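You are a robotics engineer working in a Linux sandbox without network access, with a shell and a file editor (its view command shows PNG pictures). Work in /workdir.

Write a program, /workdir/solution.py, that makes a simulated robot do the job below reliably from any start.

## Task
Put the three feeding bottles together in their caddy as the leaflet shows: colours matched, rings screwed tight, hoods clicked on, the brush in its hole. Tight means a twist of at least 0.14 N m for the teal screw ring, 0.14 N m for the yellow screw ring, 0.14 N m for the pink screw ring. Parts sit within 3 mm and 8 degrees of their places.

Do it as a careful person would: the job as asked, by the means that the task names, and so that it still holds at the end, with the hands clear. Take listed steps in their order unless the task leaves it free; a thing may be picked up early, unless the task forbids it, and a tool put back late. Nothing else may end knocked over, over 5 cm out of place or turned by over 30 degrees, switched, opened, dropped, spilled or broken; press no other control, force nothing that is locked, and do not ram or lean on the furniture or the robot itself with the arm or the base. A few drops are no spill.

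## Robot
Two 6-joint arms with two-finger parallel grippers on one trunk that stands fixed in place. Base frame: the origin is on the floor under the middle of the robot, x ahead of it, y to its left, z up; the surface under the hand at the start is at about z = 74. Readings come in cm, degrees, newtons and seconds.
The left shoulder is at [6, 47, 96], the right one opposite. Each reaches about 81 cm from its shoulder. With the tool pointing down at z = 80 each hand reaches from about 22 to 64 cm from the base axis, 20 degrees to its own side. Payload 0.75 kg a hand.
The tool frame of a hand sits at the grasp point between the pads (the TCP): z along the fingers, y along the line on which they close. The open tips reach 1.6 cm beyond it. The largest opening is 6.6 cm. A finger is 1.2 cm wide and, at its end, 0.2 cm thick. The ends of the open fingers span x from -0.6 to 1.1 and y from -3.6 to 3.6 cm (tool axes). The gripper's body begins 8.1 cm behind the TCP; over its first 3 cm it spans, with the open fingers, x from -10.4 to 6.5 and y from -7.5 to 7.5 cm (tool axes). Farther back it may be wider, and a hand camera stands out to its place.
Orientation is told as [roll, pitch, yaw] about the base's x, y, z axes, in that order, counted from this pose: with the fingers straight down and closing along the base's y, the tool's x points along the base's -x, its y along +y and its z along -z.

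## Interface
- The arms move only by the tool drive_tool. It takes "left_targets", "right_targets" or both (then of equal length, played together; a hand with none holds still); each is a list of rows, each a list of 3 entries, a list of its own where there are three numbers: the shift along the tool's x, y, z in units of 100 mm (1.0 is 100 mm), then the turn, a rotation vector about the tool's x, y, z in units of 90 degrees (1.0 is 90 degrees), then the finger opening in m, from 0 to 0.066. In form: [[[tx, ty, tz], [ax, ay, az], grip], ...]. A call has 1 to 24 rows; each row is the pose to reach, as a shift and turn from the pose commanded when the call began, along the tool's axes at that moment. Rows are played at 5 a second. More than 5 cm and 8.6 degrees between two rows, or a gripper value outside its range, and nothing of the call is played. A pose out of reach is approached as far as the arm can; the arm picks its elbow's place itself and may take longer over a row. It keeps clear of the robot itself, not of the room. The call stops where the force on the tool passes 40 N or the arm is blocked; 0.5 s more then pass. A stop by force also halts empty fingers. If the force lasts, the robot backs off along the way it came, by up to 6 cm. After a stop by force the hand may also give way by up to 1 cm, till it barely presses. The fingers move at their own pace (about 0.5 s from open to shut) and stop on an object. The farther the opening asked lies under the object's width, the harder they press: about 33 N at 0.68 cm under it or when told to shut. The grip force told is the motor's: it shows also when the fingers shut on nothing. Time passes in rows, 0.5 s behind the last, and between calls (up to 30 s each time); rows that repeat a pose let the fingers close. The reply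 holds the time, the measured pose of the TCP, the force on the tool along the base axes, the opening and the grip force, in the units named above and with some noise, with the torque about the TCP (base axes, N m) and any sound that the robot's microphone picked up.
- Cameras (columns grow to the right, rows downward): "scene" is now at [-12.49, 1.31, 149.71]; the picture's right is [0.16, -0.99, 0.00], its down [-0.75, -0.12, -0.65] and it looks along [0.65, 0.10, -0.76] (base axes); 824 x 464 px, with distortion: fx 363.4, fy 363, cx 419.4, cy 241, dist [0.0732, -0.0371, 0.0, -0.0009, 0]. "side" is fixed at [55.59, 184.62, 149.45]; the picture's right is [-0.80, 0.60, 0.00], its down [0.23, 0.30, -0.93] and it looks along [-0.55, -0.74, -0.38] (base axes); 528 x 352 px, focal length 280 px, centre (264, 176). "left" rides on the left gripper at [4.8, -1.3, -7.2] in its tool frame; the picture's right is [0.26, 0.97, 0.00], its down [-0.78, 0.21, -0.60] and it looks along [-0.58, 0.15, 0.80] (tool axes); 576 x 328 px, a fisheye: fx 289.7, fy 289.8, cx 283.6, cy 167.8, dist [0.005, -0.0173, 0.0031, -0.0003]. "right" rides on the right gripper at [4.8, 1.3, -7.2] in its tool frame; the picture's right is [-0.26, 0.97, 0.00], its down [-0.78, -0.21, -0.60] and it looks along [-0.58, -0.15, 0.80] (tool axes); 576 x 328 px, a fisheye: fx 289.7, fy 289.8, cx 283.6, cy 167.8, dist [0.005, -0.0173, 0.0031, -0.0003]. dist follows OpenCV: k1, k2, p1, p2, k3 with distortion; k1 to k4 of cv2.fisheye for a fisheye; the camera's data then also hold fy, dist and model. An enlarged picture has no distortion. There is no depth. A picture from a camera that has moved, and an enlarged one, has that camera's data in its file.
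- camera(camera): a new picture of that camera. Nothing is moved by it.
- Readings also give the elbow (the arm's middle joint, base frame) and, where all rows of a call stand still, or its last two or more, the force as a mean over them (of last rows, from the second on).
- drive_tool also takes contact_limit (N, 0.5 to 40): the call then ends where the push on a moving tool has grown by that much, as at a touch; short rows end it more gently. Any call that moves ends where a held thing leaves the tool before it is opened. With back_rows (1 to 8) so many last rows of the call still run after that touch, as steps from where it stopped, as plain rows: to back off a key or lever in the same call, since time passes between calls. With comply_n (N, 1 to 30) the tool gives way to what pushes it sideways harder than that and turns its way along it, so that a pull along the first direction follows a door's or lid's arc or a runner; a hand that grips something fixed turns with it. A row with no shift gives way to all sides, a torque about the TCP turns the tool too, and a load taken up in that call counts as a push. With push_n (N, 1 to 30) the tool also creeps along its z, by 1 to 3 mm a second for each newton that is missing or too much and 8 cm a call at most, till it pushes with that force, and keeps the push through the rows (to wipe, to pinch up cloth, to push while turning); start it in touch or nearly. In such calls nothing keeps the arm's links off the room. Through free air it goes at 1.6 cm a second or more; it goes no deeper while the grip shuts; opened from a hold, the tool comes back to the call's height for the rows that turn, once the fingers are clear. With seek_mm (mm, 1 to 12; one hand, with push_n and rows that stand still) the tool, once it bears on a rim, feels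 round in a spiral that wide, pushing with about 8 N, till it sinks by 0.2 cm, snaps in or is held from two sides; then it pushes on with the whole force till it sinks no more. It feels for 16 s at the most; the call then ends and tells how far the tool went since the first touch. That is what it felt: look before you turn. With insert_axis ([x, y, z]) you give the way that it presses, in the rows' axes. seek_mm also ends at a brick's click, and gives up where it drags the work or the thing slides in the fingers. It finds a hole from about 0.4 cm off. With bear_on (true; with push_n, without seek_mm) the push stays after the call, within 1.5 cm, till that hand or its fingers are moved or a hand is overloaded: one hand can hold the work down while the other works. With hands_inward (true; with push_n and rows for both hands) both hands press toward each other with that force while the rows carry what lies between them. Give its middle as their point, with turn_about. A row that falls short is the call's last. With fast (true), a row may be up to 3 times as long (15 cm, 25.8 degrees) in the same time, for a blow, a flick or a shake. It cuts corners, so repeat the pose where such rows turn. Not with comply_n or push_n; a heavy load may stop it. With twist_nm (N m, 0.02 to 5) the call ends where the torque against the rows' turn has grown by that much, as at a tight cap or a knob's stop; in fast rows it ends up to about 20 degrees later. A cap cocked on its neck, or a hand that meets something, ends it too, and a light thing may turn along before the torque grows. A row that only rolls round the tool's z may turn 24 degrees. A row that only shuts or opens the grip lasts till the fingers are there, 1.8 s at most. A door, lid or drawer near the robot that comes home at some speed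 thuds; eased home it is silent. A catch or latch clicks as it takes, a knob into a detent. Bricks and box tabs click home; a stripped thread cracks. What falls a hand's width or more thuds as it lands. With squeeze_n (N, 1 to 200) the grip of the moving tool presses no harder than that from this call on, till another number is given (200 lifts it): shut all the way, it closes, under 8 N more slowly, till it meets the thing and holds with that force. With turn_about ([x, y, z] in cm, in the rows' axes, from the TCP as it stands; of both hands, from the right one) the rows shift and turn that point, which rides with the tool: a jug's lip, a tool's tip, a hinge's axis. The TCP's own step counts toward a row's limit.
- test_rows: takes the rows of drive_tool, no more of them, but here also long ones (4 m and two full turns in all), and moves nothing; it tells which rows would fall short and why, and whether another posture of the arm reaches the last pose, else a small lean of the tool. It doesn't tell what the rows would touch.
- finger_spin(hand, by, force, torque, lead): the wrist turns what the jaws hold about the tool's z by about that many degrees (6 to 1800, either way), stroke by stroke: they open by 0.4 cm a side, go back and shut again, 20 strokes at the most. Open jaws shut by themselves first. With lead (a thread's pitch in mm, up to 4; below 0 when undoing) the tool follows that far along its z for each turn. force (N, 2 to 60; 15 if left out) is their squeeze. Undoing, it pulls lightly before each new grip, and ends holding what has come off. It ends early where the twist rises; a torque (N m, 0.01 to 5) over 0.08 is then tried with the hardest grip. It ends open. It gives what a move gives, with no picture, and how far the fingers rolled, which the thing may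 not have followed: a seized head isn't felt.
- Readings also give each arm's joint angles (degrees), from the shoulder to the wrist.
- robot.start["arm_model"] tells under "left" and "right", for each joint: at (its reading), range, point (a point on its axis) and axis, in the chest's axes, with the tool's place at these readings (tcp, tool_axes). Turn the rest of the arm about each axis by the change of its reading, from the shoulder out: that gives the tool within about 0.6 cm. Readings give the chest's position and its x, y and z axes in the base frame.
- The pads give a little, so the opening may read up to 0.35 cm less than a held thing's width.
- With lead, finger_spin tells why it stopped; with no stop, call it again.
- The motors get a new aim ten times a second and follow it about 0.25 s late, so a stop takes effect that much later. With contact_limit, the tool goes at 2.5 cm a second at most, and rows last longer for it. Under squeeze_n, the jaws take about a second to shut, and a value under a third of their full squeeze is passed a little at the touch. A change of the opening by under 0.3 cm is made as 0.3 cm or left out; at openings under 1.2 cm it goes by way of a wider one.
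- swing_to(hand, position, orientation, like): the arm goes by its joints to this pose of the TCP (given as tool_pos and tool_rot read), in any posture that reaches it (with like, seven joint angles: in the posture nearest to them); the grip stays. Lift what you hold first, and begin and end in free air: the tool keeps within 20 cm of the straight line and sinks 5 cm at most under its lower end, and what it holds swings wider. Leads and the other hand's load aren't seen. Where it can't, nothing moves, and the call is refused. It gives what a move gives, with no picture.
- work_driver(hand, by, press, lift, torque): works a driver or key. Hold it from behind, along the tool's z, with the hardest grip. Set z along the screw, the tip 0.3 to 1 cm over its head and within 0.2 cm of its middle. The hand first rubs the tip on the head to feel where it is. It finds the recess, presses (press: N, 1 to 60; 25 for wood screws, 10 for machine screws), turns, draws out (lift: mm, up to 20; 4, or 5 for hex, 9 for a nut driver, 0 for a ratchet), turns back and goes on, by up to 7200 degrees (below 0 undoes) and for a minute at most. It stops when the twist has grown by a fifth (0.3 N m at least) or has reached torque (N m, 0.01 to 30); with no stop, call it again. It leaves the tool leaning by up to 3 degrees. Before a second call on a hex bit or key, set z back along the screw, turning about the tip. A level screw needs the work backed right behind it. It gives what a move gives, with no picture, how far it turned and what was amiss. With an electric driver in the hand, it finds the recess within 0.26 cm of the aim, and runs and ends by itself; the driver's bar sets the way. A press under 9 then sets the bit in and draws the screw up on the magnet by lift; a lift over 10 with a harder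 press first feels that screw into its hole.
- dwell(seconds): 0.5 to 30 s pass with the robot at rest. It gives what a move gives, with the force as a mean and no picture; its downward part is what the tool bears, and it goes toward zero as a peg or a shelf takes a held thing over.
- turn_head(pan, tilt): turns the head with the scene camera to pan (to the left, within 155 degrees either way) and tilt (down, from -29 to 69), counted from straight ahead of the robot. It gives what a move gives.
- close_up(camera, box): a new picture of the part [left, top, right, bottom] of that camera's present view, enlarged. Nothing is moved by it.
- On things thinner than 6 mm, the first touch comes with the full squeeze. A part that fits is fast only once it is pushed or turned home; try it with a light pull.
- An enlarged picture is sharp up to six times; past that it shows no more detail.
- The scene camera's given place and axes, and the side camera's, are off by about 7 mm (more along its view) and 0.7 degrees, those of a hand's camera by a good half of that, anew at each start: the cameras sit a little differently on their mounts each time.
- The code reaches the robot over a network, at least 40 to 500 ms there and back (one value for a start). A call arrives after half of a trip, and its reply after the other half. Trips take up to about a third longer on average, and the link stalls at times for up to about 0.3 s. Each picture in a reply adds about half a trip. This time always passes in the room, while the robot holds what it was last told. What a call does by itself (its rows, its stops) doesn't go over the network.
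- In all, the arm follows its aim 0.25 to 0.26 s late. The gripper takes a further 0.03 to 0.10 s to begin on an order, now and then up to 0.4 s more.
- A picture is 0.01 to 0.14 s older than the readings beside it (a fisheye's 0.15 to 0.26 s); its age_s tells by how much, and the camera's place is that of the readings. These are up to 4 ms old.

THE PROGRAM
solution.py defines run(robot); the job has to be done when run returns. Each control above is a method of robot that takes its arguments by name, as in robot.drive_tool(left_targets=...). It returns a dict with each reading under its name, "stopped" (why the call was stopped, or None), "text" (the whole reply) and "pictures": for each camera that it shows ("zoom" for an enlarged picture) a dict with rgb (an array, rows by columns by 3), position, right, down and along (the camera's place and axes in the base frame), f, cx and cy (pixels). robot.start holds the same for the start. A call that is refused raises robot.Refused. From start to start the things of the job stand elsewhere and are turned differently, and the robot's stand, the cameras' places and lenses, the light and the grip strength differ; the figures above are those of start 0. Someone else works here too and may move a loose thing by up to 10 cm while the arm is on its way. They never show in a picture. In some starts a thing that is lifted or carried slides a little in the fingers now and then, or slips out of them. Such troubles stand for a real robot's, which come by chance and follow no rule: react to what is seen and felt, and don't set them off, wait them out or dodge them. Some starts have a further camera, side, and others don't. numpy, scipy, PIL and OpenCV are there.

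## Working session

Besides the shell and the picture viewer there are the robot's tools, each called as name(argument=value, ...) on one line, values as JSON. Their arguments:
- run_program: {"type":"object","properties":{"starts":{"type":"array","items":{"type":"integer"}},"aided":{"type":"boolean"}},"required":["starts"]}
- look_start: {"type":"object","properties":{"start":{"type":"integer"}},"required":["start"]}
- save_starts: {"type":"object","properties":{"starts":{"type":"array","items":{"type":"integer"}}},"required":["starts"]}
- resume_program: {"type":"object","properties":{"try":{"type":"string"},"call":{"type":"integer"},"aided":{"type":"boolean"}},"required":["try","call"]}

Start 0 reads:
time: 0.0
left_tool_pos: [36.3, 20.59, 102.39]
left_tool_rot: [0.5, 0.7, -0.1]
left_contact_force: [0.5, -0.5, -0.5]
left_torque: [0.02, -0.01, 0.03]
left_finger_gap: 6.59
left_grasp_force: 0.0
left_joint angles: [41.0, 9.0, 0.0, 85.4, 0.1, 86.4, 40.8]
left_elbow: [14.0, 40.07, 124.68]
right_tool_pos: [26.07, -12.49, 108.12]
right_tool_rot: [-0.8, 0.3, 0.2]
right_contact_force: [0.1, 0.3, 0.4]
right_torque: [-0.01, 0.02, -0.04]
right_finger_gap: 6.59
right_grasp_force: 0.0
right_joint angles: [59.9, 8.7, 0.0, 74.9, -0.1, 97.3, 59.6]
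right_elbow: [11.2, -37.98, 124.8]
chest position: [-0.01, -0.0, 96.01]
chest axes: [[1.0, 0.0, 0.0], [0.0, 1.0, 0.0], [0.0, 0.0, 1.0]]
head pan, tilt: [9.0, 49.1]
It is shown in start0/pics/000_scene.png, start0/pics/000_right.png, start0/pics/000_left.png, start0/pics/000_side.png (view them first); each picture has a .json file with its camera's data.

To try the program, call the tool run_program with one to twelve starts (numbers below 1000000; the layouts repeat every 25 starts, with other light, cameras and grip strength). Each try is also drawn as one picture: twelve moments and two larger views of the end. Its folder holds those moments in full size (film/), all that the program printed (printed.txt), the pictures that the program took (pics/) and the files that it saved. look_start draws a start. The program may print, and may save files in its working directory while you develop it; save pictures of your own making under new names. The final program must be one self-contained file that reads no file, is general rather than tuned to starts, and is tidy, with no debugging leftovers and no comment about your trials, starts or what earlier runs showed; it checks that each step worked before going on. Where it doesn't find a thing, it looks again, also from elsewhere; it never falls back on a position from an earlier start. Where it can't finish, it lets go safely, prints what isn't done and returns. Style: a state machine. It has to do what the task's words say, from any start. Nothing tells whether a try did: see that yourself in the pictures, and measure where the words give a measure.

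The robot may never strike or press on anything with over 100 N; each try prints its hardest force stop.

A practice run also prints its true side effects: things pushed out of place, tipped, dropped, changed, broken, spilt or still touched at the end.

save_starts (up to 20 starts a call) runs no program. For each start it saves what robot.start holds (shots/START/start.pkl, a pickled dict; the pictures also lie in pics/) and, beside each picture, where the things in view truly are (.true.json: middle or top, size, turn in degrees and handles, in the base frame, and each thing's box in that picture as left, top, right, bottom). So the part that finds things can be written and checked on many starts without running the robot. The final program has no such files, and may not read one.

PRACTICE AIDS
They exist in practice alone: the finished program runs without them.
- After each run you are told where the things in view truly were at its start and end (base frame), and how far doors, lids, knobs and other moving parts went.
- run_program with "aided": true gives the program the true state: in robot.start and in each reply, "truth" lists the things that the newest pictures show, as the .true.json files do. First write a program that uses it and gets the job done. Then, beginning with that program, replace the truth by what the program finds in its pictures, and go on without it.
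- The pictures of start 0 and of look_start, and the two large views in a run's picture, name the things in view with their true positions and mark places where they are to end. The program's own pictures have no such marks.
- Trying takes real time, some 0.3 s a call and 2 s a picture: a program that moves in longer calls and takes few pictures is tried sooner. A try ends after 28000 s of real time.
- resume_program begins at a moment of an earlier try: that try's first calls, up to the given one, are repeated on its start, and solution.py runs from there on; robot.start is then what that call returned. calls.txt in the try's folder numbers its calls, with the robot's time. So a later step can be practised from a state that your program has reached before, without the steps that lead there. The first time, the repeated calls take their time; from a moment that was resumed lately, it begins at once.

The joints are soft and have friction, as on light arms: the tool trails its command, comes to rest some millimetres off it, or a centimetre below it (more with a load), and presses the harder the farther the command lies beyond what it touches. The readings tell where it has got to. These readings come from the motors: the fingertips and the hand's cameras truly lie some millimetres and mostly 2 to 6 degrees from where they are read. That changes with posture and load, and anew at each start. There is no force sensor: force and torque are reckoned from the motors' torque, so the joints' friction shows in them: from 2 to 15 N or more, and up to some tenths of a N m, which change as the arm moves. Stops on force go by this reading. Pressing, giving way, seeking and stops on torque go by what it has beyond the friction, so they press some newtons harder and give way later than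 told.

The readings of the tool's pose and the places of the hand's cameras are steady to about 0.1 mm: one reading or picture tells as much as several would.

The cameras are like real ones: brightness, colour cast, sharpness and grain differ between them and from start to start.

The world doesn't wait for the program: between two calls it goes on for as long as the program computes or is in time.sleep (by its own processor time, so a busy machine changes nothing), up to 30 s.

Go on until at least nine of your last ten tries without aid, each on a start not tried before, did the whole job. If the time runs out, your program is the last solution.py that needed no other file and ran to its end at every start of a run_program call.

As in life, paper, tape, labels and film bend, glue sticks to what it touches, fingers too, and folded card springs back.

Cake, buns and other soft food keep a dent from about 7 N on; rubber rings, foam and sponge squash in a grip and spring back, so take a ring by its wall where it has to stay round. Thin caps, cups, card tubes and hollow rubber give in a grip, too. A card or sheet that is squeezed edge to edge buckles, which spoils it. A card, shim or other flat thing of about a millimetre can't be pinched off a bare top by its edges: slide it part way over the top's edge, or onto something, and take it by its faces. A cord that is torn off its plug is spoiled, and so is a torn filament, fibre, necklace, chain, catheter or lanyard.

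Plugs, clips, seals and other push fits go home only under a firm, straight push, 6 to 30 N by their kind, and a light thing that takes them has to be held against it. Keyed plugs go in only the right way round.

```bash
cd /workdir; ls -laR . | head -50; for f in start0/pics/*.json; do echo $f; cat $f; echo; done; nproc; free -g; python3 -c "import cv2, scipy, numpy; print(cv2.__version__, scipy.__version__, numpy.__version__)"; python3 --version
```

```text
.:
total 16
drwxr-xr-x  4 agent agent 4096 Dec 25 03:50 .
drwxr-xr-x 22 root  root  4096 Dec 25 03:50 ..
drwxr-xr-x  2 agent agent 4096 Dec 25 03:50 pics
drwxr-xr-x  3 agent agent 4096 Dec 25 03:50 start0

./pics:
total 8
drwxr-xr-x 2 agent agent 4096 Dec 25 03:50 .
drwxr-xr-x 4 agent agent 4096 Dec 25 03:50 ..

./start0:
total 12
drwxr-xr-x 3 agent agent 4096 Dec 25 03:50 .
drwxr-xr-x 4 agent agent 4096 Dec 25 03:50 ..
drwxr-xr-x 2 agent agent 4096 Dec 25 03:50 pics

./start0/pics:
total 1472
drwxr-xr-x 2 agent agent   4096 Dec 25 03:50 .
drwxr-xr-x 3 agent agent   4096 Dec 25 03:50 ..
-rw-r--r-- 1 agent agent    272 Jan  1  1970 000_left.json
-rw-r--r-- 1 agent agent 279981 Jan  1  1970 000_left.png
-rw-r--r-- 1 agent agent    275 Jan  1  1970 000_right.json
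-rw-r--r-- 1 agent agent 306866 Jan  1  1970 000_right.png
-rw-r--r-- 1 agent agent    272 Jan  1  1970 000_scene.json
-rw-r--r-- 1 agent agent 563038 Jan  1  1970 000_scene.png
-rw-r--r-- 1 agent agent    196 Jan  1  1970 000_side.json
-rw-r--r-- 1 agent agent 325972 Jan  1  1970 000_side.png
start0/pics/000_left.json
{"position": [31.57, 19.26, 109.71], "right": [-0.2535, 0.9672, 0.0128], "down": [0.7829, 0.1973, 0.5899], "along": [0.5681, 0.1596, -0.8073], "f": 289.7, "cx": 283.6, "cy": 167.8, "fy": 289.8, "dist": [0.005, -0.0173, 0.0031, -0.0003], "model": "fisheye", "age_s": 0.181}
start0/pics/000_right.json
{"position": [21.24, -11.06, 115.33], "right": [0.2528, 0.9674, -0.0125], "down": [0.7796, -0.1961, 0.5948], "along": [0.5729, -0.1601, -0.8038], "f": 289.7, "cx": 283.6, "cy": 167.8, "fy": 289.8, "dist": [0.005, -0.0173, 0.0031, -0.0003], "model": "fisheye", "age_s": 0.167}
start0/pics/000_scene.json
{"position": [-12.49, 1.31, 149.71], "right": [0.1569, -0.9876, 0.0], "down": [-0.7468, -0.1186, -0.6544], "along": [0.6463, 0.1027, -0.7562], "f": 363.4, "cx": 419.4, "cy": 241.0, "fy": 363.0, "dist": [0.0732, -0.0371, 0.0, -0.0009, 0], "model": "radial", "age_s": 0.079}
start0/pics/000_side.json
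{"position": [55.59, 184.62, 149.45], "right": [-0.8027, 0.5964, 0.0], "down": [0.2258, 0.3039, -0.9255], "along": [-0.552, -0.7429, -0.3787], "f": 280.5, "cx": 264.0, "cy": 176.0, "age_s": 0.072}
2
               total        used        free      shared  buff/cache   available
Mem:               3           0           3           0           0           3
Swap:              0           0           0
4.12.0 1.16.1 2.3.5
Python 3.13.15
```

View /workdir/start0/pics/000_scene.png

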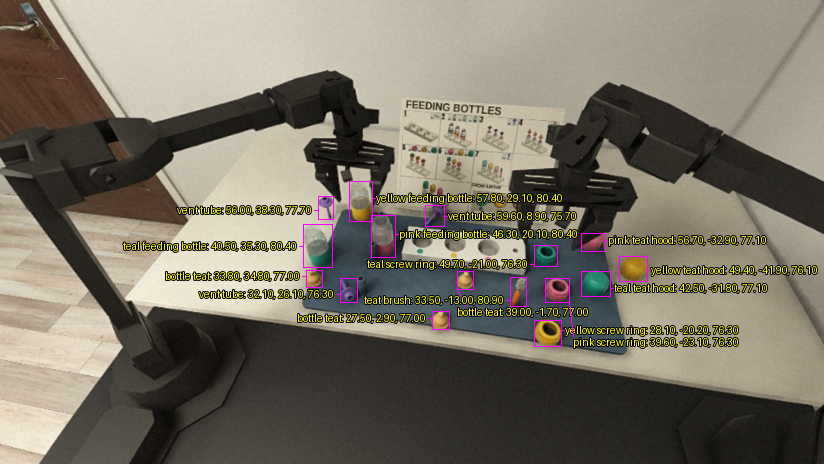

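View /workdir/start0/pics/000_right.png

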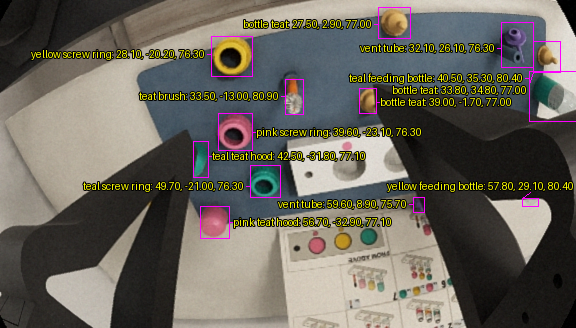

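View /workdir/start0/pics/000_left.png

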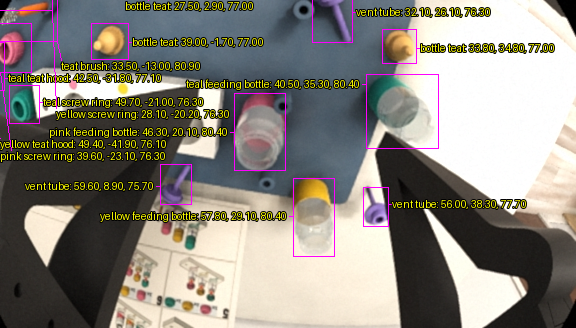

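View /workdir/start0/pics/000_side.png

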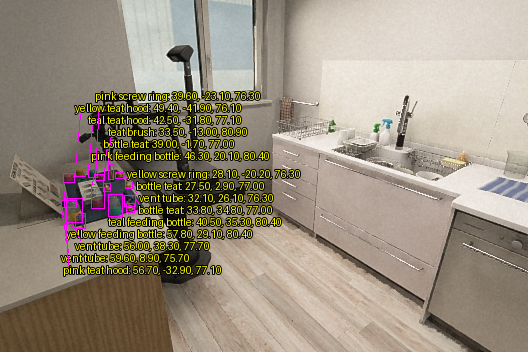

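save_starts(starts=[0,1,2,3,4,5,6,7,8,9,10,11,12,13,14,15,16,17,18,19])

```text
shots/0: start.pkl, pics/000_scene.true.json, pics/000_right.true.json, pics/000_left.true.json, pics/000_side.true.json
shots/1: start.pkl, pics/000_scene.true.json, pics/000_right.true.json, pics/000_left.true.json, pics/000_side.true.json
shots/2: start.pkl, pics/000_scene.true.json, pics/000_right.true.json, pics/000_left.true.json, pics/000_side.true.json
shots/3: start.pkl, pics/000_scene.true.json, pics/000_right.true.json, pics/000_left.true.json, pics/000_side.true.json
shots/4: start.pkl, pics/000_scene.true.json, pics/000_right.true.json, pics/000_left.true.json, pics/000_side.true.json
shots/5: start.pkl, pics/000_scene.true.json, pics/000_right.true.json, pics/000_left.true.json, pics/000_side.true.json
shots/6: start.pkl, pics/000_scene.true.json, pics/000_right.true.json, pics/000_left.true.json, pics/000_side.true.json
shots/7: start.pkl, pics/000_scene.true.json, pics/000_right.true.json, pics/000_left.true.json, pics/000_side.true.json
shots/8: start.pkl, pics/000_scene.true.json, pics/000_right.true.json, pics/000_left.true.json, pics/000_side.true.json
shots/9: start.pkl, pics/000_scene.true.json, pics/000_right.true.json, pics/000_left.true.json, pics/000_side.true.json
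shots/10: start.pkl, pics/000_scene.true.json, pics/000_right.true.json, pics/000_left.true.json, pics/000_side.true.json
shots/11: start.pkl, pics/000_scene.true.json, pics/000_right.true.json, pics/000_left.true.json, pics/000_side.true.json
shots/12: start.pkl, pics/000_scene.true.json, pics/000_right.true.json, pics/000_left.true.json, pics/000_side.true.json
shots/13: start.pkl, pics/000_scene.true.json, pics/000_right.true.json, pics/000_left.true.json, pics/000_side.true.json
shots/14: start.pkl, pics/000_scene.true.json, pics/000_right.true.json, pics/000_left.true.json, pics/000_side.true.json
shots/15: start.pkl, pics/000_scene.true.json, pics/000_right.true.json, pics/000_left.true.json, pics/000_side.true.json
shots/16: start.pkl, pics/000_scene.true.json, pics/000_right.true.json, pics/000_left.true.json, pics/000_side.true.json
shots/17: start.pkl, pics/000_scene.true.json, pics/000_right.true.json, pics/000_left.true.json, pics/000_side.true.json
shots/18: start.pkl, pics/000_scene.true.json, pics/000_right.true.json, pics/000_left.true.json, pics/000_side.true.json
shots/19: start.pkl, pics/000_scene.true.json, pics/000_right.true.json, pics/000_left.true.json, pics/000_side.true.json
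```

save_starts(starts=[20,21,22,23,24])

```text
shots/20: start.pkl, pics/000_scene.true.json, pics/000_right.true.json, pics/000_left.true.json, pics/000_side.true.json
shots/21: start.pkl, pics/000_scene.true.json, pics/000_right.true.json, pics/000_left.true.json, pics/000_side.true.json
shots/22: start.pkl, pics/000_scene.true.json, pics/000_right.true.json, pics/000_left.true.json, pics/000_side.true.json
shots/23: start.pkl, pics/000_scene.true.json, pics/000_right.true.json, pics/000_left.true.json, pics/000_side.true.json
shots/24: start.pkl, pics/000_scene.true.json, pics/000_right.true.json, pics/000_left.true.json, pics/000_side.true.json
```

```bash
cd /workdir; ls -R shots/0; cat shots/0/pics/000_scene.true.json; python3 -c "
import pickle
s=pickle.load(open('shots/0/start.pkl','rb'))
for k,v in s.items():
    if k=='pictures':
        for c,p in v.items(): print(c,{a:(b if a!='rgb' else b.shape) for a,b in p.items()})
    else: print(k,repr(v))
"
```

```text
shots/0:
pics
start.pkl

shots/0/pics:
000_left.json
000_left.png
000_left.true.json
000_right.json
000_right.png
000_right.true.json
000_scene.json
000_scene.png
000_scene.true.json
000_side.json
000_side.png
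000_side.true.json
{"time_s": 0.0, "things": [{"name": "teal feeding bottle", "centre": [40.5, 35.3, 80.4], "size": [5.4, 5.4, 10.8], "yaw": 12.0, "tilt": 0, "foot_top_z": [75.0, 85.8], "box": [303, 224, 332, 267]}, {"name": "vent tube", "centre": [32.1, 26.1, 76.3], "size": [4.0, 4.0, 7.5], "yaw": -54.0, "tilt": 75, "foot_top_z": [73.4, 79.2], "box": [340, 278, 357, 302]}, {"name": "bottle teat", "centre": [27.5, 2.9, 77.0], "size": [4.0, 4.0, 4.0], "yaw": 100.0, "tilt": 0, "foot_top_z": [75.0, 79.0], "box": [432, 311, 449, 329]}, {"name": "yellow feeding bottle", "centre": [57.8, 29.1, 80.4], "size": [5.4, 5.4, 10.8], "yaw": -167.0, "tilt": 0, "foot_top_z": [75.0, 85.8], "box": [349, 181, 372, 221]}, {"name": "vent tube", "centre": [56.0, 38.3, 77.7], "size": [4.0, 4.0, 7.5], "yaw": -57.0, "tilt": 0, "foot_top_z": [74.0, 81.5], "box": [318, 196, 333, 219]}, {"name": "bottle teat", "centre": [33.8, 34.8, 77.0], "size": [4.0, 4.0, 4.0], "yaw": -97.0, "tilt": 0, "foot_top_z": [75.0, 79.0], "box": [306, 270, 322, 287]}, {"name": "pink feeding bottle", "centre": [46.3, 20.1, 80.4], "size": [5.4, 5.4, 10.8], "yaw": 60.0, "tilt": 0, "foot_top_z": [75.0, 85.8], "box": [371, 215, 395, 257]}, {"name": "vent tube", "centre": [59.6, 8.9, 75.7], "size": [4.0, 4.0, 7.5], "yaw": 51.0, "tilt": 84, "foot_top_z": [72.8, 78.7], "box": [425, 205, 444, 226]}, {"name": "bottle teat", "centre": [39.0, -1.7, 77.0], "size": [4.0, 4.0, 4.0], "yaw": 107.0, "tilt": 0, "foot_top_z": [75.0, 79.0], "box": [457, 271, 473, 289]}, {"name": "teat brush", "centre": [33.5, -13.0, 80.9], "size": [2.0, 2.0, 11.8], "yaw": -90.0, "tilt": 0, "foot_top_z": [75.0, 86.8], "box": [510, 277, 526, 306]}, {"name": "teal screw ring", "centre": [49.7, -21.0, 76.3], "size": [5.2, 5.2, 2.7], "yaw": 115.0, "tilt": 0, "foot_top_z":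 [75.0, 77.7], "box": [534, 245, 557, 266]}, {"name": "teal teat hood", "centre": [42.5, -31.8, 77.1], "size": [5.1, 5.1, 4.2], "yaw": -55.0, "tilt": 0, "foot_top_z": [75.0, 79.2], "box": [581, 271, 610, 296]}, {"name": "yellow screw ring", "centre": [28.1, -20.2, 76.3], "size": [5.2, 5.2, 2.7], "yaw": 105.0, "tilt": 0, "foot_top_z": [75.0, 77.7], "box": [534, 320, 561, 346]}, {"name": "yellow teat hood", "centre": [49.4, -41.9, 76.1], "size": [5.1, 5.1, 4.2], "yaw": 116.0, "tilt": 0, "foot_top_z": [74.0, 78.2], "box": [619, 256, 647, 281]}, {"name": "pink screw ring", "centre": [39.6, -23.1, 76.3], "size": [5.2, 5.2, 2.7], "yaw": -112.0, "tilt": 0, "foot_top_z": [75.0, 77.7], "box": [545, 278, 569, 302]}, {"name": "pink teat hood", "centre": [56.7, -32.9, 77.1], "size": [5.1, 5.1, 4.2], "yaw": 59.0, "tilt": 0, "foot_top_z": [75.0, 79.2], "box": [581, 233, 604, 251]}]}stopped None
text 'time: 0.0\nleft_tool_pos: [36.3, 20.59, 102.39]\nleft_tool_rot: [0.5, 0.7, -0.1]\nleft_contact_force: [0.5, -0.5, -0.5]\nleft_torque: [0.02, -0.01, 0.03]\nleft_finger_gap: 6.59\nleft_grasp_force: 0.0\nleft_joint angles: [41.0, 9.0, 0.0, 85.4, 0.1, 86.4, 40.8]\nleft_elbow: [14.0, 40.07, 124.68]\nright_tool_pos: [26.07, -12.49, 108.12]\nright_tool_rot: [-0.8, 0.3, 0.2]\nright_contact_force: [0.1, 0.3, 0.4]\nright_torque: [-0.01, 0.02, -0.04]\nright_finger_gap: 6.59\nright_grasp_force: 0.0\nright_joint angles: [59.9, 8.7, 0.0, 74.9, -0.1, 97.3, 59.6]\nright_elbow: [11.2, -37.98, 124.8]\nchest position: [-0.01, -0.0, 96.01]\nchest axes: [[1.0, 0.0, 0.0], [0.0, 1.0, 0.0], [0.0, 0.0, 1.0]]\nhead pan, tilt: [9.0, 49.1]'
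time 0.0
left_tool_pos [36.3, 20.59, 102.39]
left_tool_rot [0.5, 0.7, -0.1]
left_contact_force [0.5, -0.5, -0.5]
left_torque [0.02, -0.01, 0.03]
left_finger_gap 6.59
left_grasp_force 0.0
left_joint angles [41.0, 9.0, 0.0, 85.4, 0.1, 86.4, 40.8]
left_elbow [14.0, 40.07, 124.68]
right_tool_pos [26.07, -12.49, 108.12]
right_tool_rot [-0.8, 0.3, 0.2]
right_contact_force [0.1, 0.3, 0.4]
right_torque [-0.01, 0.02, -0.04]
right_finger_gap 6.59
right_grasp_force 0.0
right_joint angles [59.9, 8.7, 0.0, 74.9, -0.1, 97.3, 59.6]
right_elbow [11.2, -37.98, 124.8]
chest position [-0.01, -0.0, 96.01]
chest axes [[1.0, 0.0, 0.0], [0.0, 1.0, 0.0], [0.0, 0.0, 1.0]]
head pan, tilt [9.0, 49.1]
scene {'position': array([-12.49,   1.31, 149.71]), 'right': array([ 0.1569, -0.9876,  0.    ]), 'down': array([-0.7468, -0.1186, -0.6544]), 'along': array([ 0.6463,  0.1027, -0.7562]), 'f': 363.4, 'cx': 419.4, 'cy': 241.0, 'fy': 363.0, 'dist': array([ 0.0732, -0.0371,  0.    , -0.0009,  0.    ]), 'model': 'radial', 'age_s': 0.079, 'rgb': (464, 824, 3)}
right {'position': array([ 21.24, -11.06, 115.33]), 'right': array([ 0.2528,  0.9674, -0.0125]), 'down': array([ 0.7796, -0.1961,  0.5948]), 'along': array([ 0.5729, -0.1601, -0.8038]), 'f': 289.7, 'cx': 283.6, 'cy': 167.8, 'fy': 289.8, 'dist': array([ 0.005 , -0.0173,  0.0031, -0.0003]), 'model': 'fisheye', 'age_s': 0.167, 'rgb': (328, 576, 3)}
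left {'position': array([ 31.57,  19.26, 109.71]), 'right': array([-0.2535,  0.9672,  0.0128]), 'down': array([0.7829, 0.1973, 0.5899]), 'along': array([ 0.5681,  0.1596, -0.8073]), 'f': 289.7, 'cx': 283.6, 'cy': 167.8, 'fy': 289.8, 'dist': array([ 0.005 , -0.0173,  0.0031, -0.0003]), 'model': 'fisheye', 'age_s': 0.181, 'rgb': (328, 576, 3)}
side {'position': array([ 55.59, 184.62, 149.45]), 'right': array([-0.8027,  0.5964,  0.    ]), 'down': array([ 0.2258,  0.3039, -0.9255]), 'along': array([-0.552 , -0.7429, -0.3787]), 'f': 280.5, 'cx': 264.0, 'cy': 176.0, 'age_s': 0.072, 'rgb': (352, 528, 3)}
arm_model {'left': {'at': [41.02, 9.0, 0.0, 85.45, 0.11, 86.38, 40.84], 'range': [[-175.0, 175.0], [-104.0, 70.0], [0.0, 0.0], [2.0, 178.0], [-175.0, 175.0], [-105.0, 126.0], [-175.0, 175.0]], 'point': [[6.0, 47.0, -4.8], [6.0, 47.0, 0.0], [6.0, 47.0, 0.0], [13.98, 40.06, 28.7], [29.02, 26.97, 27.15], [36.54, 20.43, 26.37], [36.42, 20.51, 15.9]], 'axis': [[0.0, 0.0, -1.0], [0.6563, 0.7545, 0.0], [0.0, 0.0, 0.0], [0.6563, 0.7545, 0.0], [-0.7522, 0.6544, 0.0775], [0.6562, 0.7546, -0.002], [0.0122, -0.0079, 0.9999]], 'slides': [False, False, False, False, False, False, False], 'tcp': [36.31, 20.59, 6.4], 'tool_axes': [[-0.9999, 0.0022, 0.0114], [0.0023, 1.0, 0.0079], [-0.0114, 0.0079, -0.9999]]}, 'right': {'at': [59.87, 8.67, 0.0, 74.94, -0.06, 97.26, 59.63], 'range': [[-175.0, 175.0], [-104.0, 70.0], [0.0, 0.0], [2.0, 178.0], [-175.0, 175.0], [-105.0, 126.0], [-175.0, 175.0]], 'point': [[6.0, -47.0, -4.81], [6.0, -47.0, 0.0], [6.0, -47.0, 0.0], [11.22, -38.0, 28.76], [21.2, -20.81, 30.99], [26.19, -12.21, 32.1], [26.12, -12.36, 21.63]], 'axis': [[0.0, 0.0, 1.0], [-0.8649, 0.502, 0.0], [0.0, 0.0, 0.0], [-0.8649, 0.502, 0.0], [0.4988, 0.8595, 0.1113], [-0.8648, 0.5021, -0.0011], [-0.0067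, -0.0137, -0.9999]], 'slides': [False, False, False, False, False, False, False], 'tcp': [26.06, -12.49, 12.13], 'tool_axes': [[-1.0, -0.0033, 0.0059], [-0.0034, 0.9999, -0.0137], [-0.0059, -0.0137, -0.9999]]}}
```

```bash
cd /workdir; mkdir -p tmp; cat > tmp/mont.py <<'E'
import pickle,cv2,numpy as np,json
ims=[]
for i in range(25):
    s=pickle.load(open(f'shots/{i}/start.pkl','rb'))
    im=s['pictures']['scene']['rgb'][:,:,::-1].copy()
    cv2.putText(im,str(i),(10,30),0,1,(0,0,255),2)
    ims.append(im)
    p=s['pictures']['scene']
    print(i,list(s['pictures']),p['position'],s['head pan, tilt'],s['left_tool_pos'],s['right_tool_pos'],im.shape,p['f'], s['chest position'], s['pictures']['left']['rgb'].shape, s['pictures']['left']['f'])
for k in range(0,25,6):
    g=ims[k:k+6]
    g=[cv2.resize(x,(824,464)) for x in g]
    while len(g)<6: g.append(np.zeros_like(g[0]))
    cv2.imwrite(f'tmp/m{k//6}.png',np.vstack([np.hstack(g[j:j+2]) for j in (0,2,4)]))
E
python3 tmp/mont.py
```

```text
0 ['scene', 'right', 'left', 'side'] [-12.49   1.31 149.71] [9.0, 49.1] [36.3, 20.59, 102.39] [26.07, -12.49, 108.12] (464, 824, 3) 363.4 [-0.01, -0.0, 96.01] (328, 576, 3) 289.7Traceback (most recent call last):
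  File "/workdir/tmp/mont.py", line 9, in <module>
    print(i,list(s['pictures']),p['position'],s['head pan, tilt'],s['left_tool_pos'],s['right_tool_pos'],im.shape,p['f'], s['chest position'], s['pictures']['left']['rgb'].shape, s['pictures']['left']['f'])
                                              ~^^^^^^^^^^^^^^^^^^
KeyError: 'head pan, tilt'
```

View /workdir/tmp/m0.png

```text
The path /workdir/tmp/m0.png does not exist. Please provide a valid path.
```

```bash
cd /workdir; sed -i "s/s\['head pan, tilt'\]/s.get('head pan, tilt')/" tmp/mont.py; python3 tmp/mont.py
```

```text
0 ['scene', 'right', 'left', 'side'] [-12.49   1.31 149.71] [9.0, 49.1] [36.3, 20.59, 102.39] [26.07, -12.49, 108.12] (464, 824, 3) 363.4 [-0.01, -0.0, 96.01] (328, 576, 3) 289.7
1 ['scene', 'right', 'left', 'side'] [-32.7  254.2  175.19] None [30.54, 17.74, 107.93] [34.96, -4.47, 96.87] (464, 824, 3) 513.9 [0.01, 0.01, 96.02] (328, 576, 3) 289.7
2 ['scene', 'right', 'left', 'side'] [ 96.84 -75.61 161.27] None [32.75, 13.2, 101.68] [35.76, -21.44, 101.69] (464, 824, 3) 404.5 [-0.0, 0.01, 96.0] (328, 576, 3) 289.7
3 ['scene', 'right', 'left', 'side'] [-50.04 296.88 171.92] None [34.09, 24.22, 109.15] [34.14, -8.86, 102.5] (464, 824, 3) 633.1 [-0.01, 0.02, 96.0] (328, 576, 3) 289.7
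4 ['scene', 'right', 'left', 'side'] [ 79.18 193.28 122.79] None [36.34, 20.6, 104.3] [27.81, -7.57, 104.97] (464, 824, 3) 429.4 [-0.01, 0.01, 96.0] (328, 576, 3) 289.7
5 ['scene', 'right', 'left', 'side'] [ 85.57 172.3  122.29] None [34.51, 7.02, 102.08] [36.97, -19.3, 101.41] (464, 824, 3) 423.7 [0.0, -0.0, 96.0] (328, 576, 3) 289.7
6 ['scene', 'right', 'left', 'side'] [ 72.76 215.54 168.09] None [30.99, 16.97, 104.81] [27.25, -9.49, 107.02] (464, 824, 3) 518.1 [-0.01, -0.02, 96.0] (328, 576, 3) 289.7
7 ['scene', 'right', 'left', 'side'] [ 88.6  207.29 158.45] None [31.23, 16.5, 107.4] [33.83, -9.82, 101.14] (464, 824, 3) 510.4 [0.01, 0.02, 96.01] (328, 576, 3) 289.7
8 ['scene', 'right', 'left', 'side'] [ 55.32 173.76 189.78] None [30.19, 18.53, 109.37] [27.65, -8.23, 108.14] (464, 824, 3) 441.6 [0.01, 0.01, 95.98] (328, 576, 3) 289.7
9 ['scene', 'right', 'left', 'side'] [-57.26 288.58 181.97] None [32.88, 12.89, 100.62] [26.49, -11.56, 108.41] (464, 824, 3) 633.1 [0.0, 0.02, 96.01] (328, 576, 3) 289.7
10 ['scene', 'right', 'left', 'side'] [ 70.91 169.67 162.84] None [36.18, 20.86, 102.37] [27.73, -7.92, 107.75] (464, 824, 3) 427.0 [0.01, 0.0, 95.99] (328, 576, 3) 289.7
11 ['scene', 'right', 'left', 'side'] [102.64 157.65 126.79] None [36.8, 19.64, 100.08] [34.23, -8.32, 101.74] (464, 824, 3) 426.5 [0.0, 0.0, 95.99] (328, 576, 3) 289.7
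12 ['scene', 'right', 'left', 'side'] [ 34.67 235.28 168.66] None [32.29, 14.22, 100.61] [38.1, -16.84, 96.97] (464, 824, 3) 512.1 [-0.0, -0.0, 96.0] (328, 576, 3) 289.7
13 ['scene', 'right', 'left', 'side'] [-44.86 292.33 132.32] None [33.26, 11.9, 104.57] [31.45, -16.02, 107.02] (464, 824, 3) 630.7 [-0.0, 0.01, 96.0] (328, 576, 3) 289.7
14 ['scene', 'right', 'left', 'side'] [ 44.63 212.92 143.89] None [40.62, 34.16, 101.32] [28.37, -5.21, 105.26] (464, 824, 3) 415.5 [-0.01, -0.01, 95.99] (328, 576, 3) 289.7
15 ['scene', 'right', 'left', 'side'] [ 91.42 -62.48 163.17] None [31.31, 16.35, 104.12] [27.34, -9.2, 108.8] (464, 824, 3) 371.5 [0.01, -0.0, 96.01] (328, 576, 3) 289.7
16 ['scene', 'right', 'left', 'side'] [ 77.57 210.58 183.87] None [31.31, 16.38, 107.3] [34.06, -8.97, 101.84] (464, 824, 3) 535.4 [0.01, -0.01, 96.0] (328, 576, 3) 289.7
17 ['scene', 'right', 'left', 'side'] [ 78.52  -1.57 226.62] None [40.53, 39.11, 107.36] [28.74, -2.18, 103.5] (464, 824, 3) 326.7 [0.01, -0.0, 96.0] (328, 576, 3) 289.7
18 ['scene', 'right', 'left', 'side'] [ 89.84 154.99 136.05] None [33.98, 9.16, 96.9] [37.56, -29.09, 105.77] (464, 824, 3) 419.9 [-0.0, 0.0, 95.99] (328, 576, 3) 289.7
19 ['scene', 'right', 'left', 'side'] [ 68.29 227.46 171.5 ] None [38.59, 39.12, 100.85] [28.58, -3.62, 104.72] (464, 824, 3) 521.6 [0.02, -0.0, 96.0] (328, 576, 3) 289.7
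20 ['scene', 'right', 'left', 'side'] [ 80.34 183.61 128.44] None [35.91, 21.29, 99.18] [33.73, -10.12, 100.55] (464, 824, 3) 432.7 [0.0, 0.0, 96.0] (328, 576, 3) 289.7
21 ['scene', 'right', 'left', 'side'] [ 85.3   84.32 223.11] None [37.75, 24.64, 106.01] [34.46, -7.36, 101.45] (464, 824, 3) 469.6 [0.02, 0.01, 96.01] (328, 576, 3) 289.7
22 ['scene', 'right', 'left', 'side'] [ 90.25 207.97 154.4 ] None [37.97, 17.19, 97.01] [26.75, -10.88, 106.75] (464, 824, 3) 527.9 [0.02, -0.0, 95.98] (328, 576, 3) 289.7
23 ['scene', 'right', 'left', 'side'] [-104.11  245.48  183.73] None [38.46, 24.53, 103.26] [34.34, -7.69, 96.87] (464, 824, 3) 593.3 [-0.01, 0.01, 95.99] (328, 576, 3) 289.7
24 ['scene', 'right', 'left', 'side'] [ 65.78 180.11 153.83] None [32.86, 13.01, 104.71] [33.28, -11.55, 102.11] (464, 824, 3) 424.5 [-0.0, 0.01, 95.99] (328, 576, 3) 289.7
```

View /workdir/tmp/m0.png

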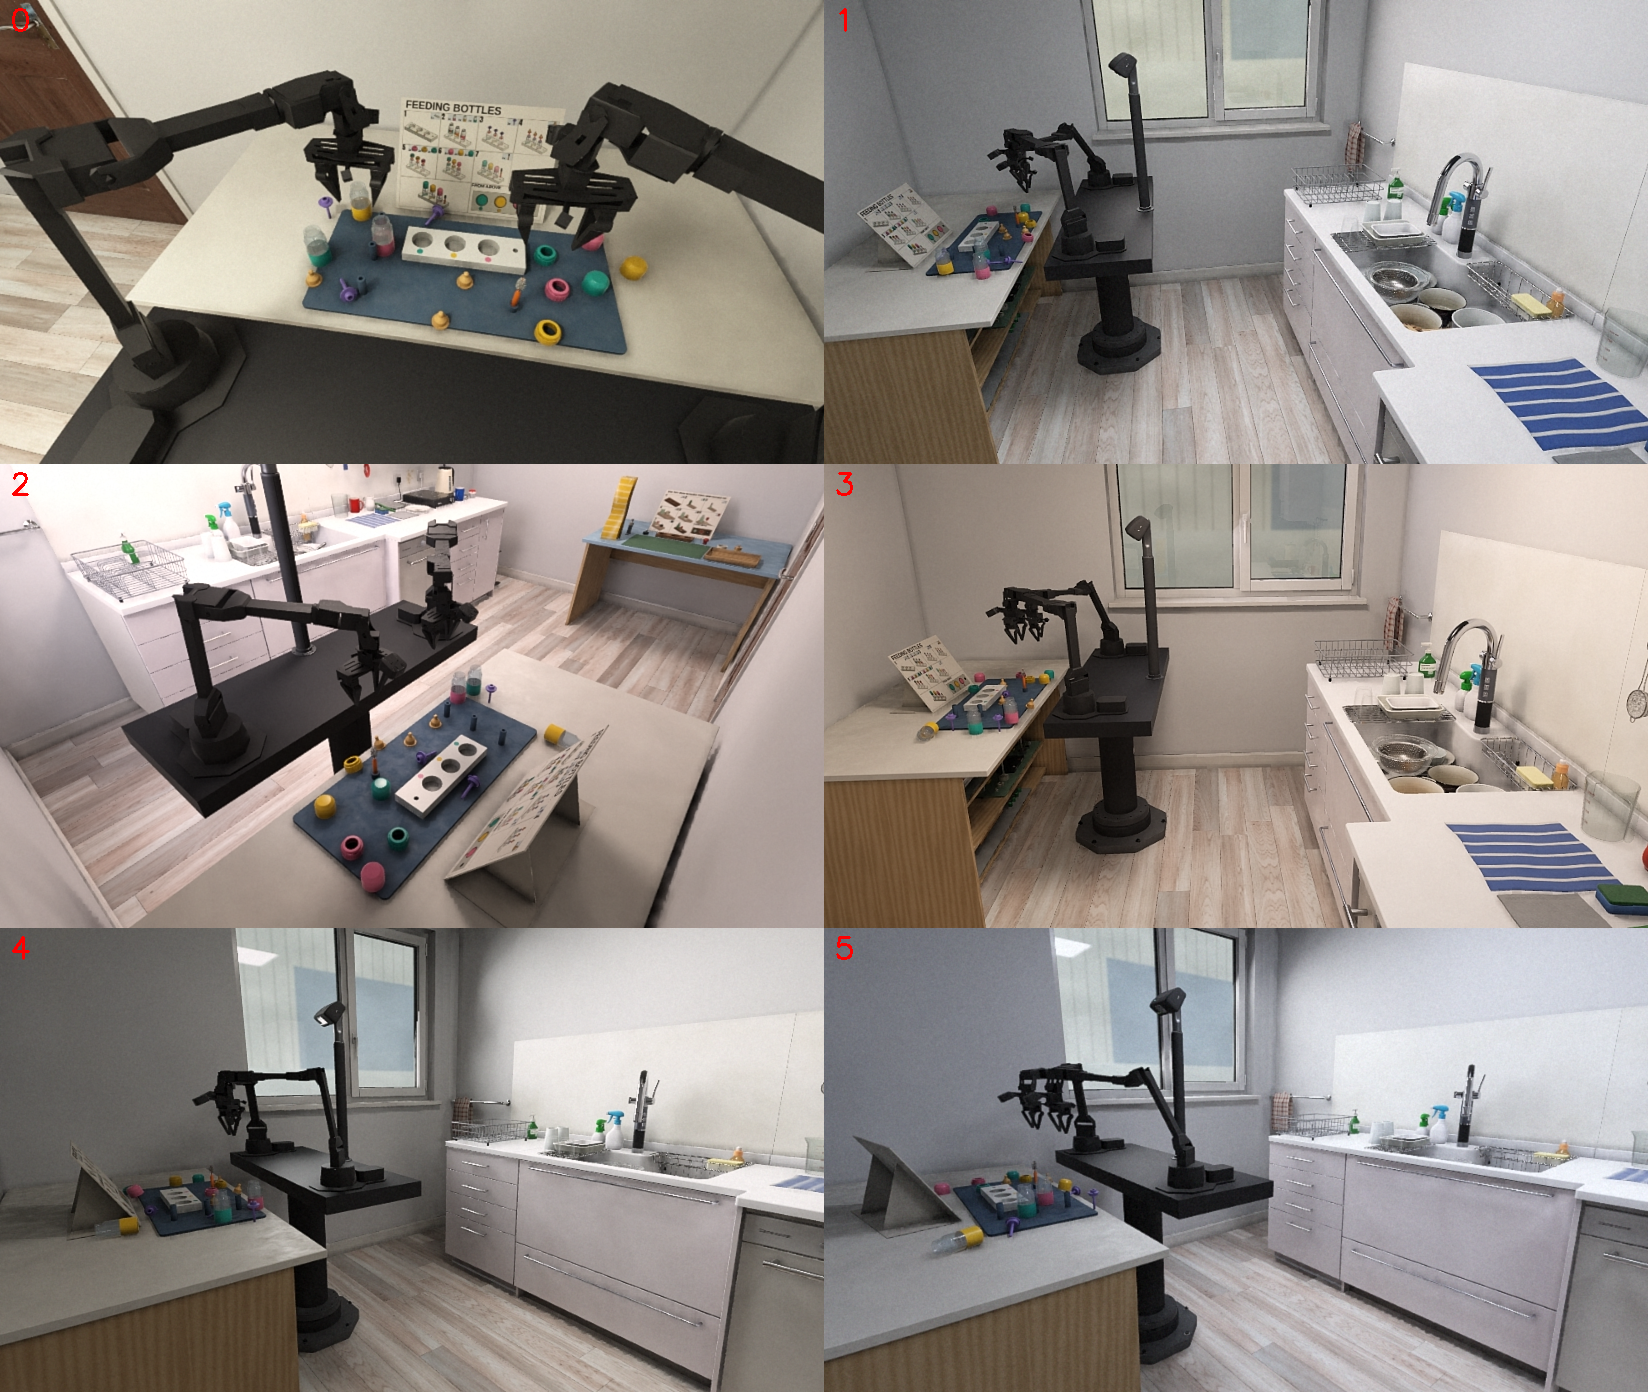

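```bash
cd /workdir; cat > tmp/tr.py <<'E'
import json,glob
for i in range(25):
    allt={}
    for f in glob.glob(f'shots/{i}/pics/*.true.json'):
        for t in json.load(open(f))['things']:
            allt[(t['name'],tuple(t['centre']))]=t
    print('---',i,len(allt))
    line=[]
    for k in sorted(allt,key=lambda k:(k[0].split()[-1],k[0])):
        t=allt[k]
        nm=k[0].replace('feeding bottle','B').replace('screw ring','R').replace('teat hood','H').replace('bottle teat','T').replace('vent tube','V').replace('teat brush','Br').replace('yellow ','y').replace('teal ','t').replace('pink ','p')
        line.append(f"{nm}({t['centre'][0]:.0f},{t['centre'][1]:.0f},{t['centre'][2]:.1f}"+(f" t{t['tilt']} y{t['yaw']:.0f}" if t['tilt'] else '')+")")
    print(' '.join(line))
E
python3 tmp/tr.py
```

```text
--- 0 16
pB(46,20,80.4) tB(40,35,80.4) yB(58,29,80.4) Br(34,-13,80.9) pH(57,-33,77.1) tH(42,-32,77.1) yH(49,-42,76.1) pR(40,-23,76.3) tR(50,-21,76.3) yR(28,-20,76.3) T(28,3,77.0) T(34,35,77.0) T(39,-2,77.0) V(32,26,76.3 t75 y-54) V(56,38,77.7) V(60,9,75.7 t84 y51)
--- 1 16
pB(45,45,79.4) tB(50,29,80.4) yB(61,40,80.4) Br(44,-8,80.9) pH(62,-31,77.1) tH(46,-33,76.7 t15 y94) yH(43,-18,77.1) pR(36,9,76.1 t19 y-36) tR(62,-16,76.3) yR(38,-9,76.3) T(38,1,77.0) T(50,-4,77.0) T(46,6,77.0) V(44,37,76.3 t76 y117) V(36,36,75.8 t66 y118) V(68,25,76.3 t76 y-24)
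--- 2 16
pB(35,22,80.4) tB(36,31,79.4) yB(73,25,76.6 t90 y88) Br(38,-23,80.9) pH(59,-45,77.1) tH(44,-26,77.1) yH(37,-39,77.1) pR(50,-43,76.3) tR(57,-34,76.3) yR(31,-24,76.2 t22 y87) T(37,6,77.0) T(30,-13,76.5 t20 y-106) T(37,-6,77.0) V(45,-8,76.3 t76 y-10) V(44,29,77.7) V(61,-10,76.3 t76 y-176)
--- 3 16
pB(38,35,80.4) tB(50,44,79.4) yB(67,49,76.6 t90 y-179) Br(44,-8,80.9) pH(73,-31,76.1) tH(38,-33,76.7 t14 y162) yH(38,-23,77.1) pR(53,-36,75.3) tR(69,-10,76.3) yR(46,-24,76.3) T(49,10,77.0) T(35,14,76.5 t20 y66) T(57,-17,77.0) V(50,-0,76.3 t75 y-174) V(40,43,77.7) V(60,41,77.7)
--- 4 16
pB(32,30,80.4) tB(46,38,80.4) yB(74,30,76.6 t90 y-95) Br(38,-8,80.9) pH(65,-21,76.9 t23 y170) tH(39,-34,76.1) yH(49,-31,77.1) pR(40,-2,76.3) tR(66,-29,75.9 t14 y172) yR(34,-14,76.3) T(30,-1,76.6 t22 y108) T(43,13,77.0) T(33,-21,77.0) V(37,43,77.7) V(46,31,76.3 t76 y-84) V(63,14,76.3 t76 y151)
--- 5 16
pB(42,8,80.4) tB(51,19,80.4) yB(72,36,76.7 t90 y-67) Br(38,-18,80.9) pH(68,-37,76.1) tH(41,-45,76.1) yH(29,-11,76.5 t16 y68) pR(55,-45,75.3) tR(56,-26,76.3) yR(39,-34,76.3) T(41,-0,77.0) T(46,-34,77.0) T(32,-26,77.0) V(31,1,75.7 t85 y100) V(30,23,77.7) V(58,31,75.8 t66 y-21)
--- 6 16
pB(56,41,79.4) tB(48,31,80.4) yB(61,30,80.4) Br(38,-13,80.9) pH(59,-25,77.1) tH(32,-36,76.7 t16 y-67) yH(46,-39,76.1) pR(41,-23,76.3) tR(64,-17,76.3) yR(31,-22,76.1 t19 y164) T(34,6,77.0) T(43,19,77.0) T(35,-3,77.0) V(36,19,76.3 t76 y-120) V(44,7,76.3 t76 y100) V(63,11,76.3 t76 y164)
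--- 7 16
pB(37,45,76.6 t90 y175) tB(53,40,79.4) yB(67,30,79.4) Br(38,-13,80.9) pH(62,-34,77.1) tH(39,-41,76.1) yH(47,-42,76.1) pR(33,-16,76.3) tR(60,-22,76.3) yR(34,-30,76.3) T(38,-5,77.0) T(30,3,76.6 t22 y48) T(47,-31,77.0) V(38,28,76.3 t76 y149) V(32,14,76.3 t76 y170) V(55,21,76.3 t76 y-148)
--- 8 16
pB(33,35,80.4) tB(43,38,79.4) yB(72,26,76.6 t90 y-90) Br(38,-13,80.9) pH(67,-28,76.6 t12 y3) tH(30,-26,76.8 t19 y-71) yH(44,-33,77.1) pR(32,-34,76.3) tR(57,-23,76.3) yR(31,2,76.1 t19 y-38) T(42,24,77.0) T(44,-10,77.0) T(44,9,77.0) V(30,12,75.7 t65 y126) V(44,0,76.3 t76 y175) V(66,33,77.7)
--- 9 16
pB(35,44,76.6 t90 y-3) tB(49,38,79.4) yB(62,24,80.4) Br(38,-13,80.9) pH(63,-35,77.1) tH(52,-34,77.1) yH(43,-41,76.1) pR(36,-7,76.3) tR(63,-7,76.3) yR(34,-40,75.3) T(43,12,77.0) T(30,25,76.6 t23 y-90) T(44,-2,77.0) V(40,4,76.3 t76 y165) V(44,30,76.3 t76 y131) V(68,33,77.7)
--- 10 16
pB(33,33,80.4) tB(43,20,80.4) yB(58,45,76.7 t90 y-4) Br(38,-13,80.9) pH(57,-28,77.1) tH(45,-40,76.1) yH(29,-22,76.6 t16 y-44) pR(55,-40,75.3) tR(66,-33,75.9 t14 y-135) yR(35,-40,75.3) T(44,-10,77.0) T(39,-26,77.0) T(30,14,76.6 t21 y16) V(33,-6,75.7 t85 y-86) V(49,38,77.7) V(62,-1,76.3 t76 y35)
--- 11 16
pB(45,41,79.4) tB(54,45,76.7 t90 y-175) yB(67,28,80.4) Br(44,-13,80.9) pH(69,-19,77.1) tH(46,-30,77.1) yH(36,-37,76.6 t13 y158) pR(37,-14,76.3) tR(72,-35,75.3) yR(50,-39,75.3) T(43,32,77.0) T(54,-19,77.0) T(47,-1,77.0) V(36,29,77.7) V(46,13,76.3 t76 y-169) V(68,15,76.3 t76 y-25)
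--- 12 16
pB(38,4,80.4) tB(50,29,80.4) yB(62,26,80.4) Br(38,-13,80.9) pH(68,-32,76.1) tH(42,-42,76.1) yH(40,-34,77.1) pR(57,-40,75.3) tR(63,-24,76.3) yR(38,-18,76.3) T(42,14,77.0) T(30,2,76.6 t21 y-67) T(38,30,77.0) V(35,36,77.7) V(34,20,76.3 t76 y52) V(64,4,75.8 t66 y-98)
--- 13 16
pB(46,19,80.4) tB(48,30,79.4) yB(64,25,80.4) Br(44,-23,80.9) pH(68,-24,77.1) tH(35,-17,76.8 t19 y-113) yH(39,-49,76.6 t13 y-100) pR(52,-39,76.3) tR(69,-43,76.3) yR(43,-36,76.3) T(48,10,77.0) T(47,-8,77.0) T(37,-9,77.0) V(36,27,77.7) V(36,4,75.7 t85 y-149) V(63,15,76.3 t76 y77)
--- 14 16
pB(34,39,80.4) tB(48,49,79.4) yB(72,40,76.7 t90 y-91) Br(38,-3,80.9) pH(68,-17,76.1) tH(56,-30,76.1) yH(43,-14,77.1) pR(46,-32,75.3) tR(60,-19,76.3) yR(32,-19,76.3) T(30,30,76.6 t25 y151) T(50,38,77.0) T(30,-1,76.5 t20 y106) V(44,24,76.3 t76 y165) V(30,23,77.7) V(61,30,76.3 t76 y142)
--- 15 16
pB(40,10,80.4) tB(32,34,80.4) yB(59,27,80.4) Br(38,-13,80.9) pH(59,-36,77.1) tH(36,-36,77.1) yH(37,-25,77.1) pR(31,-14,76.1 t19 y-93) tR(63,-5,76.3) yR(40,-5,76.3) T(33,23,77.0) T(47,-25,77.0) T(30,-2,76.5 t19 y-15) V(41,22,76.3 t76 y-35) V(42,38,77.7) V(68,30,77.7)
--- 16 16
pB(34,10,80.4) tB(58,45,76.6 t90 y177) yB(74,33,76.6 t90 y94) Br(38,-13,80.9) pH(65,-37,76.6 t13 y-171) tH(38,-38,76.7 t15 y128) yH(52,-33,77.1) pR(46,-20,76.3) tR(68,-27,75.3) yR(32,-10,76.3) T(32,1,77.0) T(39,-24,77.0) T(34,19,77.0) V(42,15,76.3 t76 y177) V(43,38,77.7) V(57,24,76.3 t76 y-179)
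--- 17 16
pB(39,34,80.4) tB(42,43,79.4) yB(60,38,80.4) Br(38,-8,80.9) pH(67,-23,76.1) tH(36,-37,76.1) yH(50,-30,77.1) pR(48,-18,76.3) tR(59,-29,76.3) yR(37,15,76.3) T(30,37,76.7 t26 y98) T(33,-9,77.0) T(35,0,77.0) V(31,29,77.7) V(47,32,76.3 t75 y-113) V(56,29,76.3 t75 y176)
--- 18 16
pB(34,-10,80.4) tB(45,31,79.4) yB(61,24,80.4) Br(38,-23,80.9) pH(64,-47,76.7 t15 y24) tH(48,-51,76.1) yH(48,-42,77.1) pR(41,-47,76.1 t19 y-4) tR(62,-33,76.3) yR(34,-36,76.3) T(34,0,77.0) T(30,7,76.5 t19 y44) T(30,-25,76.6 t22 y-115) V(44,-2,76.3 t76 y167) V(44,12,76.3 t76 y180) V(62,5,76.1 t78 y77)
--- 19 16
pB(50,40,80.4) tB(39,49,79.4) yB(58,41,80.4) Br(38,-3,80.9) pH(63,-6,77.1) tH(38,-24,77.1) yH(64,-29,76.1) pR(44,-5,76.3) tR(68,-17,75.3) yR(49,-21,76.3) T(39,18,77.0) T(30,42,76.6 t25 y-104) T(40,2,77.0) V(36,34,76.3 t75 y160) V(49,48,77.7) V(65,40,77.7)
--- 20 16
pB(33,17,80.4) tB(61,40,79.4) yB(73,29,76.6 t90 y86) Br(38,-13,80.9) pH(58,-38,76.7 t15 y-40) tH(32,-38,76.6 t13 y-125) yH(38,-8,77.1) pR(37,6,76.3) tR(53,-23,76.3) yR(38,-21,76.3) T(50,37,76.6 t22 y-99) T(30,-2,76.5 t19 y-75) T(45,-20,77.0) V(34,39,77.7) V(32,30,75.7 t85 y-119) V(63,-2,76.3 t76 y-170)
--- 21 16
pB(35,39,80.4) tB(45,34,80.4) yB(58,49,76.6 t90 y-177) Br(38,-8,80.9) pH(65,-22,76.9 t23 y-119) tH(60,-36,76.1) yH(30,-28,76.6 t16 y37) pR(50,-17,76.3) tR(62,-10,76.3) yR(49,-34,75.3) T(42,21,77.0) T(30,8,76.7 t29 y-78) T(33,26,77.0) V(46,45,77.7) V(42,11,76.3 t76 y93) V(66,30,77.7)
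--- 22 16
pB(37,34,79.4) tB(49,29,80.4) yB(73,26,76.6 t90 y-86) Br(38,-18,80.9) pH(63,-24,77.1) tH(34,-34,77.1) yH(52,-37,77.1) pR(44,-30,76.3) tR(67,-40,75.9 t12 y24) yR(42,-47,75.3) T(38,8,77.0) T(40,23,77.0) T(51,19,77.0) V(31,7,77.7) V(39,16,76.3 t76 y-67) V(62,-6,76.3 t76 y-4)
--- 23 16
pB(57,50,79.4) tB(53,41,80.4) yB(67,45,80.4) Br(44,-3,80.9) pH(68,-23,77.1) tH(54,-23,77.1) yH(43,-12,77.1) pR(51,-11,76.3) tR(66,-12,76.3) yR(46,-31,75.3) T(44,41,77.0) T(35,24,76.7 t26 y-5) T(47,5,77.0) V(36,34,75.8 t66 y157) V(38,46,75.3 t76 y43) V(64,36,76.3 t76 y71)
--- 24 16
pB(32,26,80.4) tB(45,33,80.4) yB(63,6,80.4) Br(38,-13,80.9) pH(53,-34,77.1) tH(49,-21,77.1) yH(38,-40,76.1) pR(50,-42,75.3) tR(58,-23,76.3) yR(44,-14,76.3) T(32,15,77.0) T(33,-7,77.0) T(30,1,76.5 t18 y-33) V(41,40,77.7) V(41,-6,76.3 t76 y136) V(66,28,77.7)
```

```bash
cd /workdir; cat > solution.py <<'E'
import numpy as np, cv2
def save(r,name,key=None):
    for k,p in r['pictures'].items():
        if key is None or k==key:
            cv2.imwrite(f'{name}_{k}.png',p['rgb'][:,:,::-1])
            print(name,k,{a:(b if a!='rgb' else b.shape) for a,b in p.items()})
def run(robot):
    r=robot.swing_to(hand='right',position=[30,-45,108],orientation=[0,0,0])
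    print(r['text'])
    r=robot.swing_to(hand='left',position=[30,50,108],orientation=[0,0,0])
    print(r['text'])
    r=robot.camera(camera='scene'); save(r,'a')
    print(r['text'])
    r=robot.close_up(camera='scene',box=[390,90,580,225]); save(r,'b')
    print(r['text'])
    r=robot.close_up(camera='scene',box=[395,110,490,180]); save(r,'c')
    r=robot.close_up(camera='scene',box=[475,110,570,180]); save(r,'d')
    r=robot.close_up(camera='scene',box=[395,150,490,220]); save(r,'e')
    r=robot.close_up(camera='scene',box=[475,150,570,220]); save(r,'f')
    r=robot.close_up(camera='scene',box=[395,210,535,290]); save(r,'g')
    r=robot.close_up(camera='scene',box=[290,170,430,310]); save(r,'h')
    r=robot.close_up(camera='scene',box=[500,220,660,350]); save(r,'i')
    r=robot.drive_tool(right_targets=[[[0,0,0],[0,0,0],0.066]])
    print(r['text'], list(r['pictures']))
    r=robot.close_up(camera='right',box=[200,100,300,200]); save(r,'j')
    print(r['text'])
E
```

```text
(no output)
```

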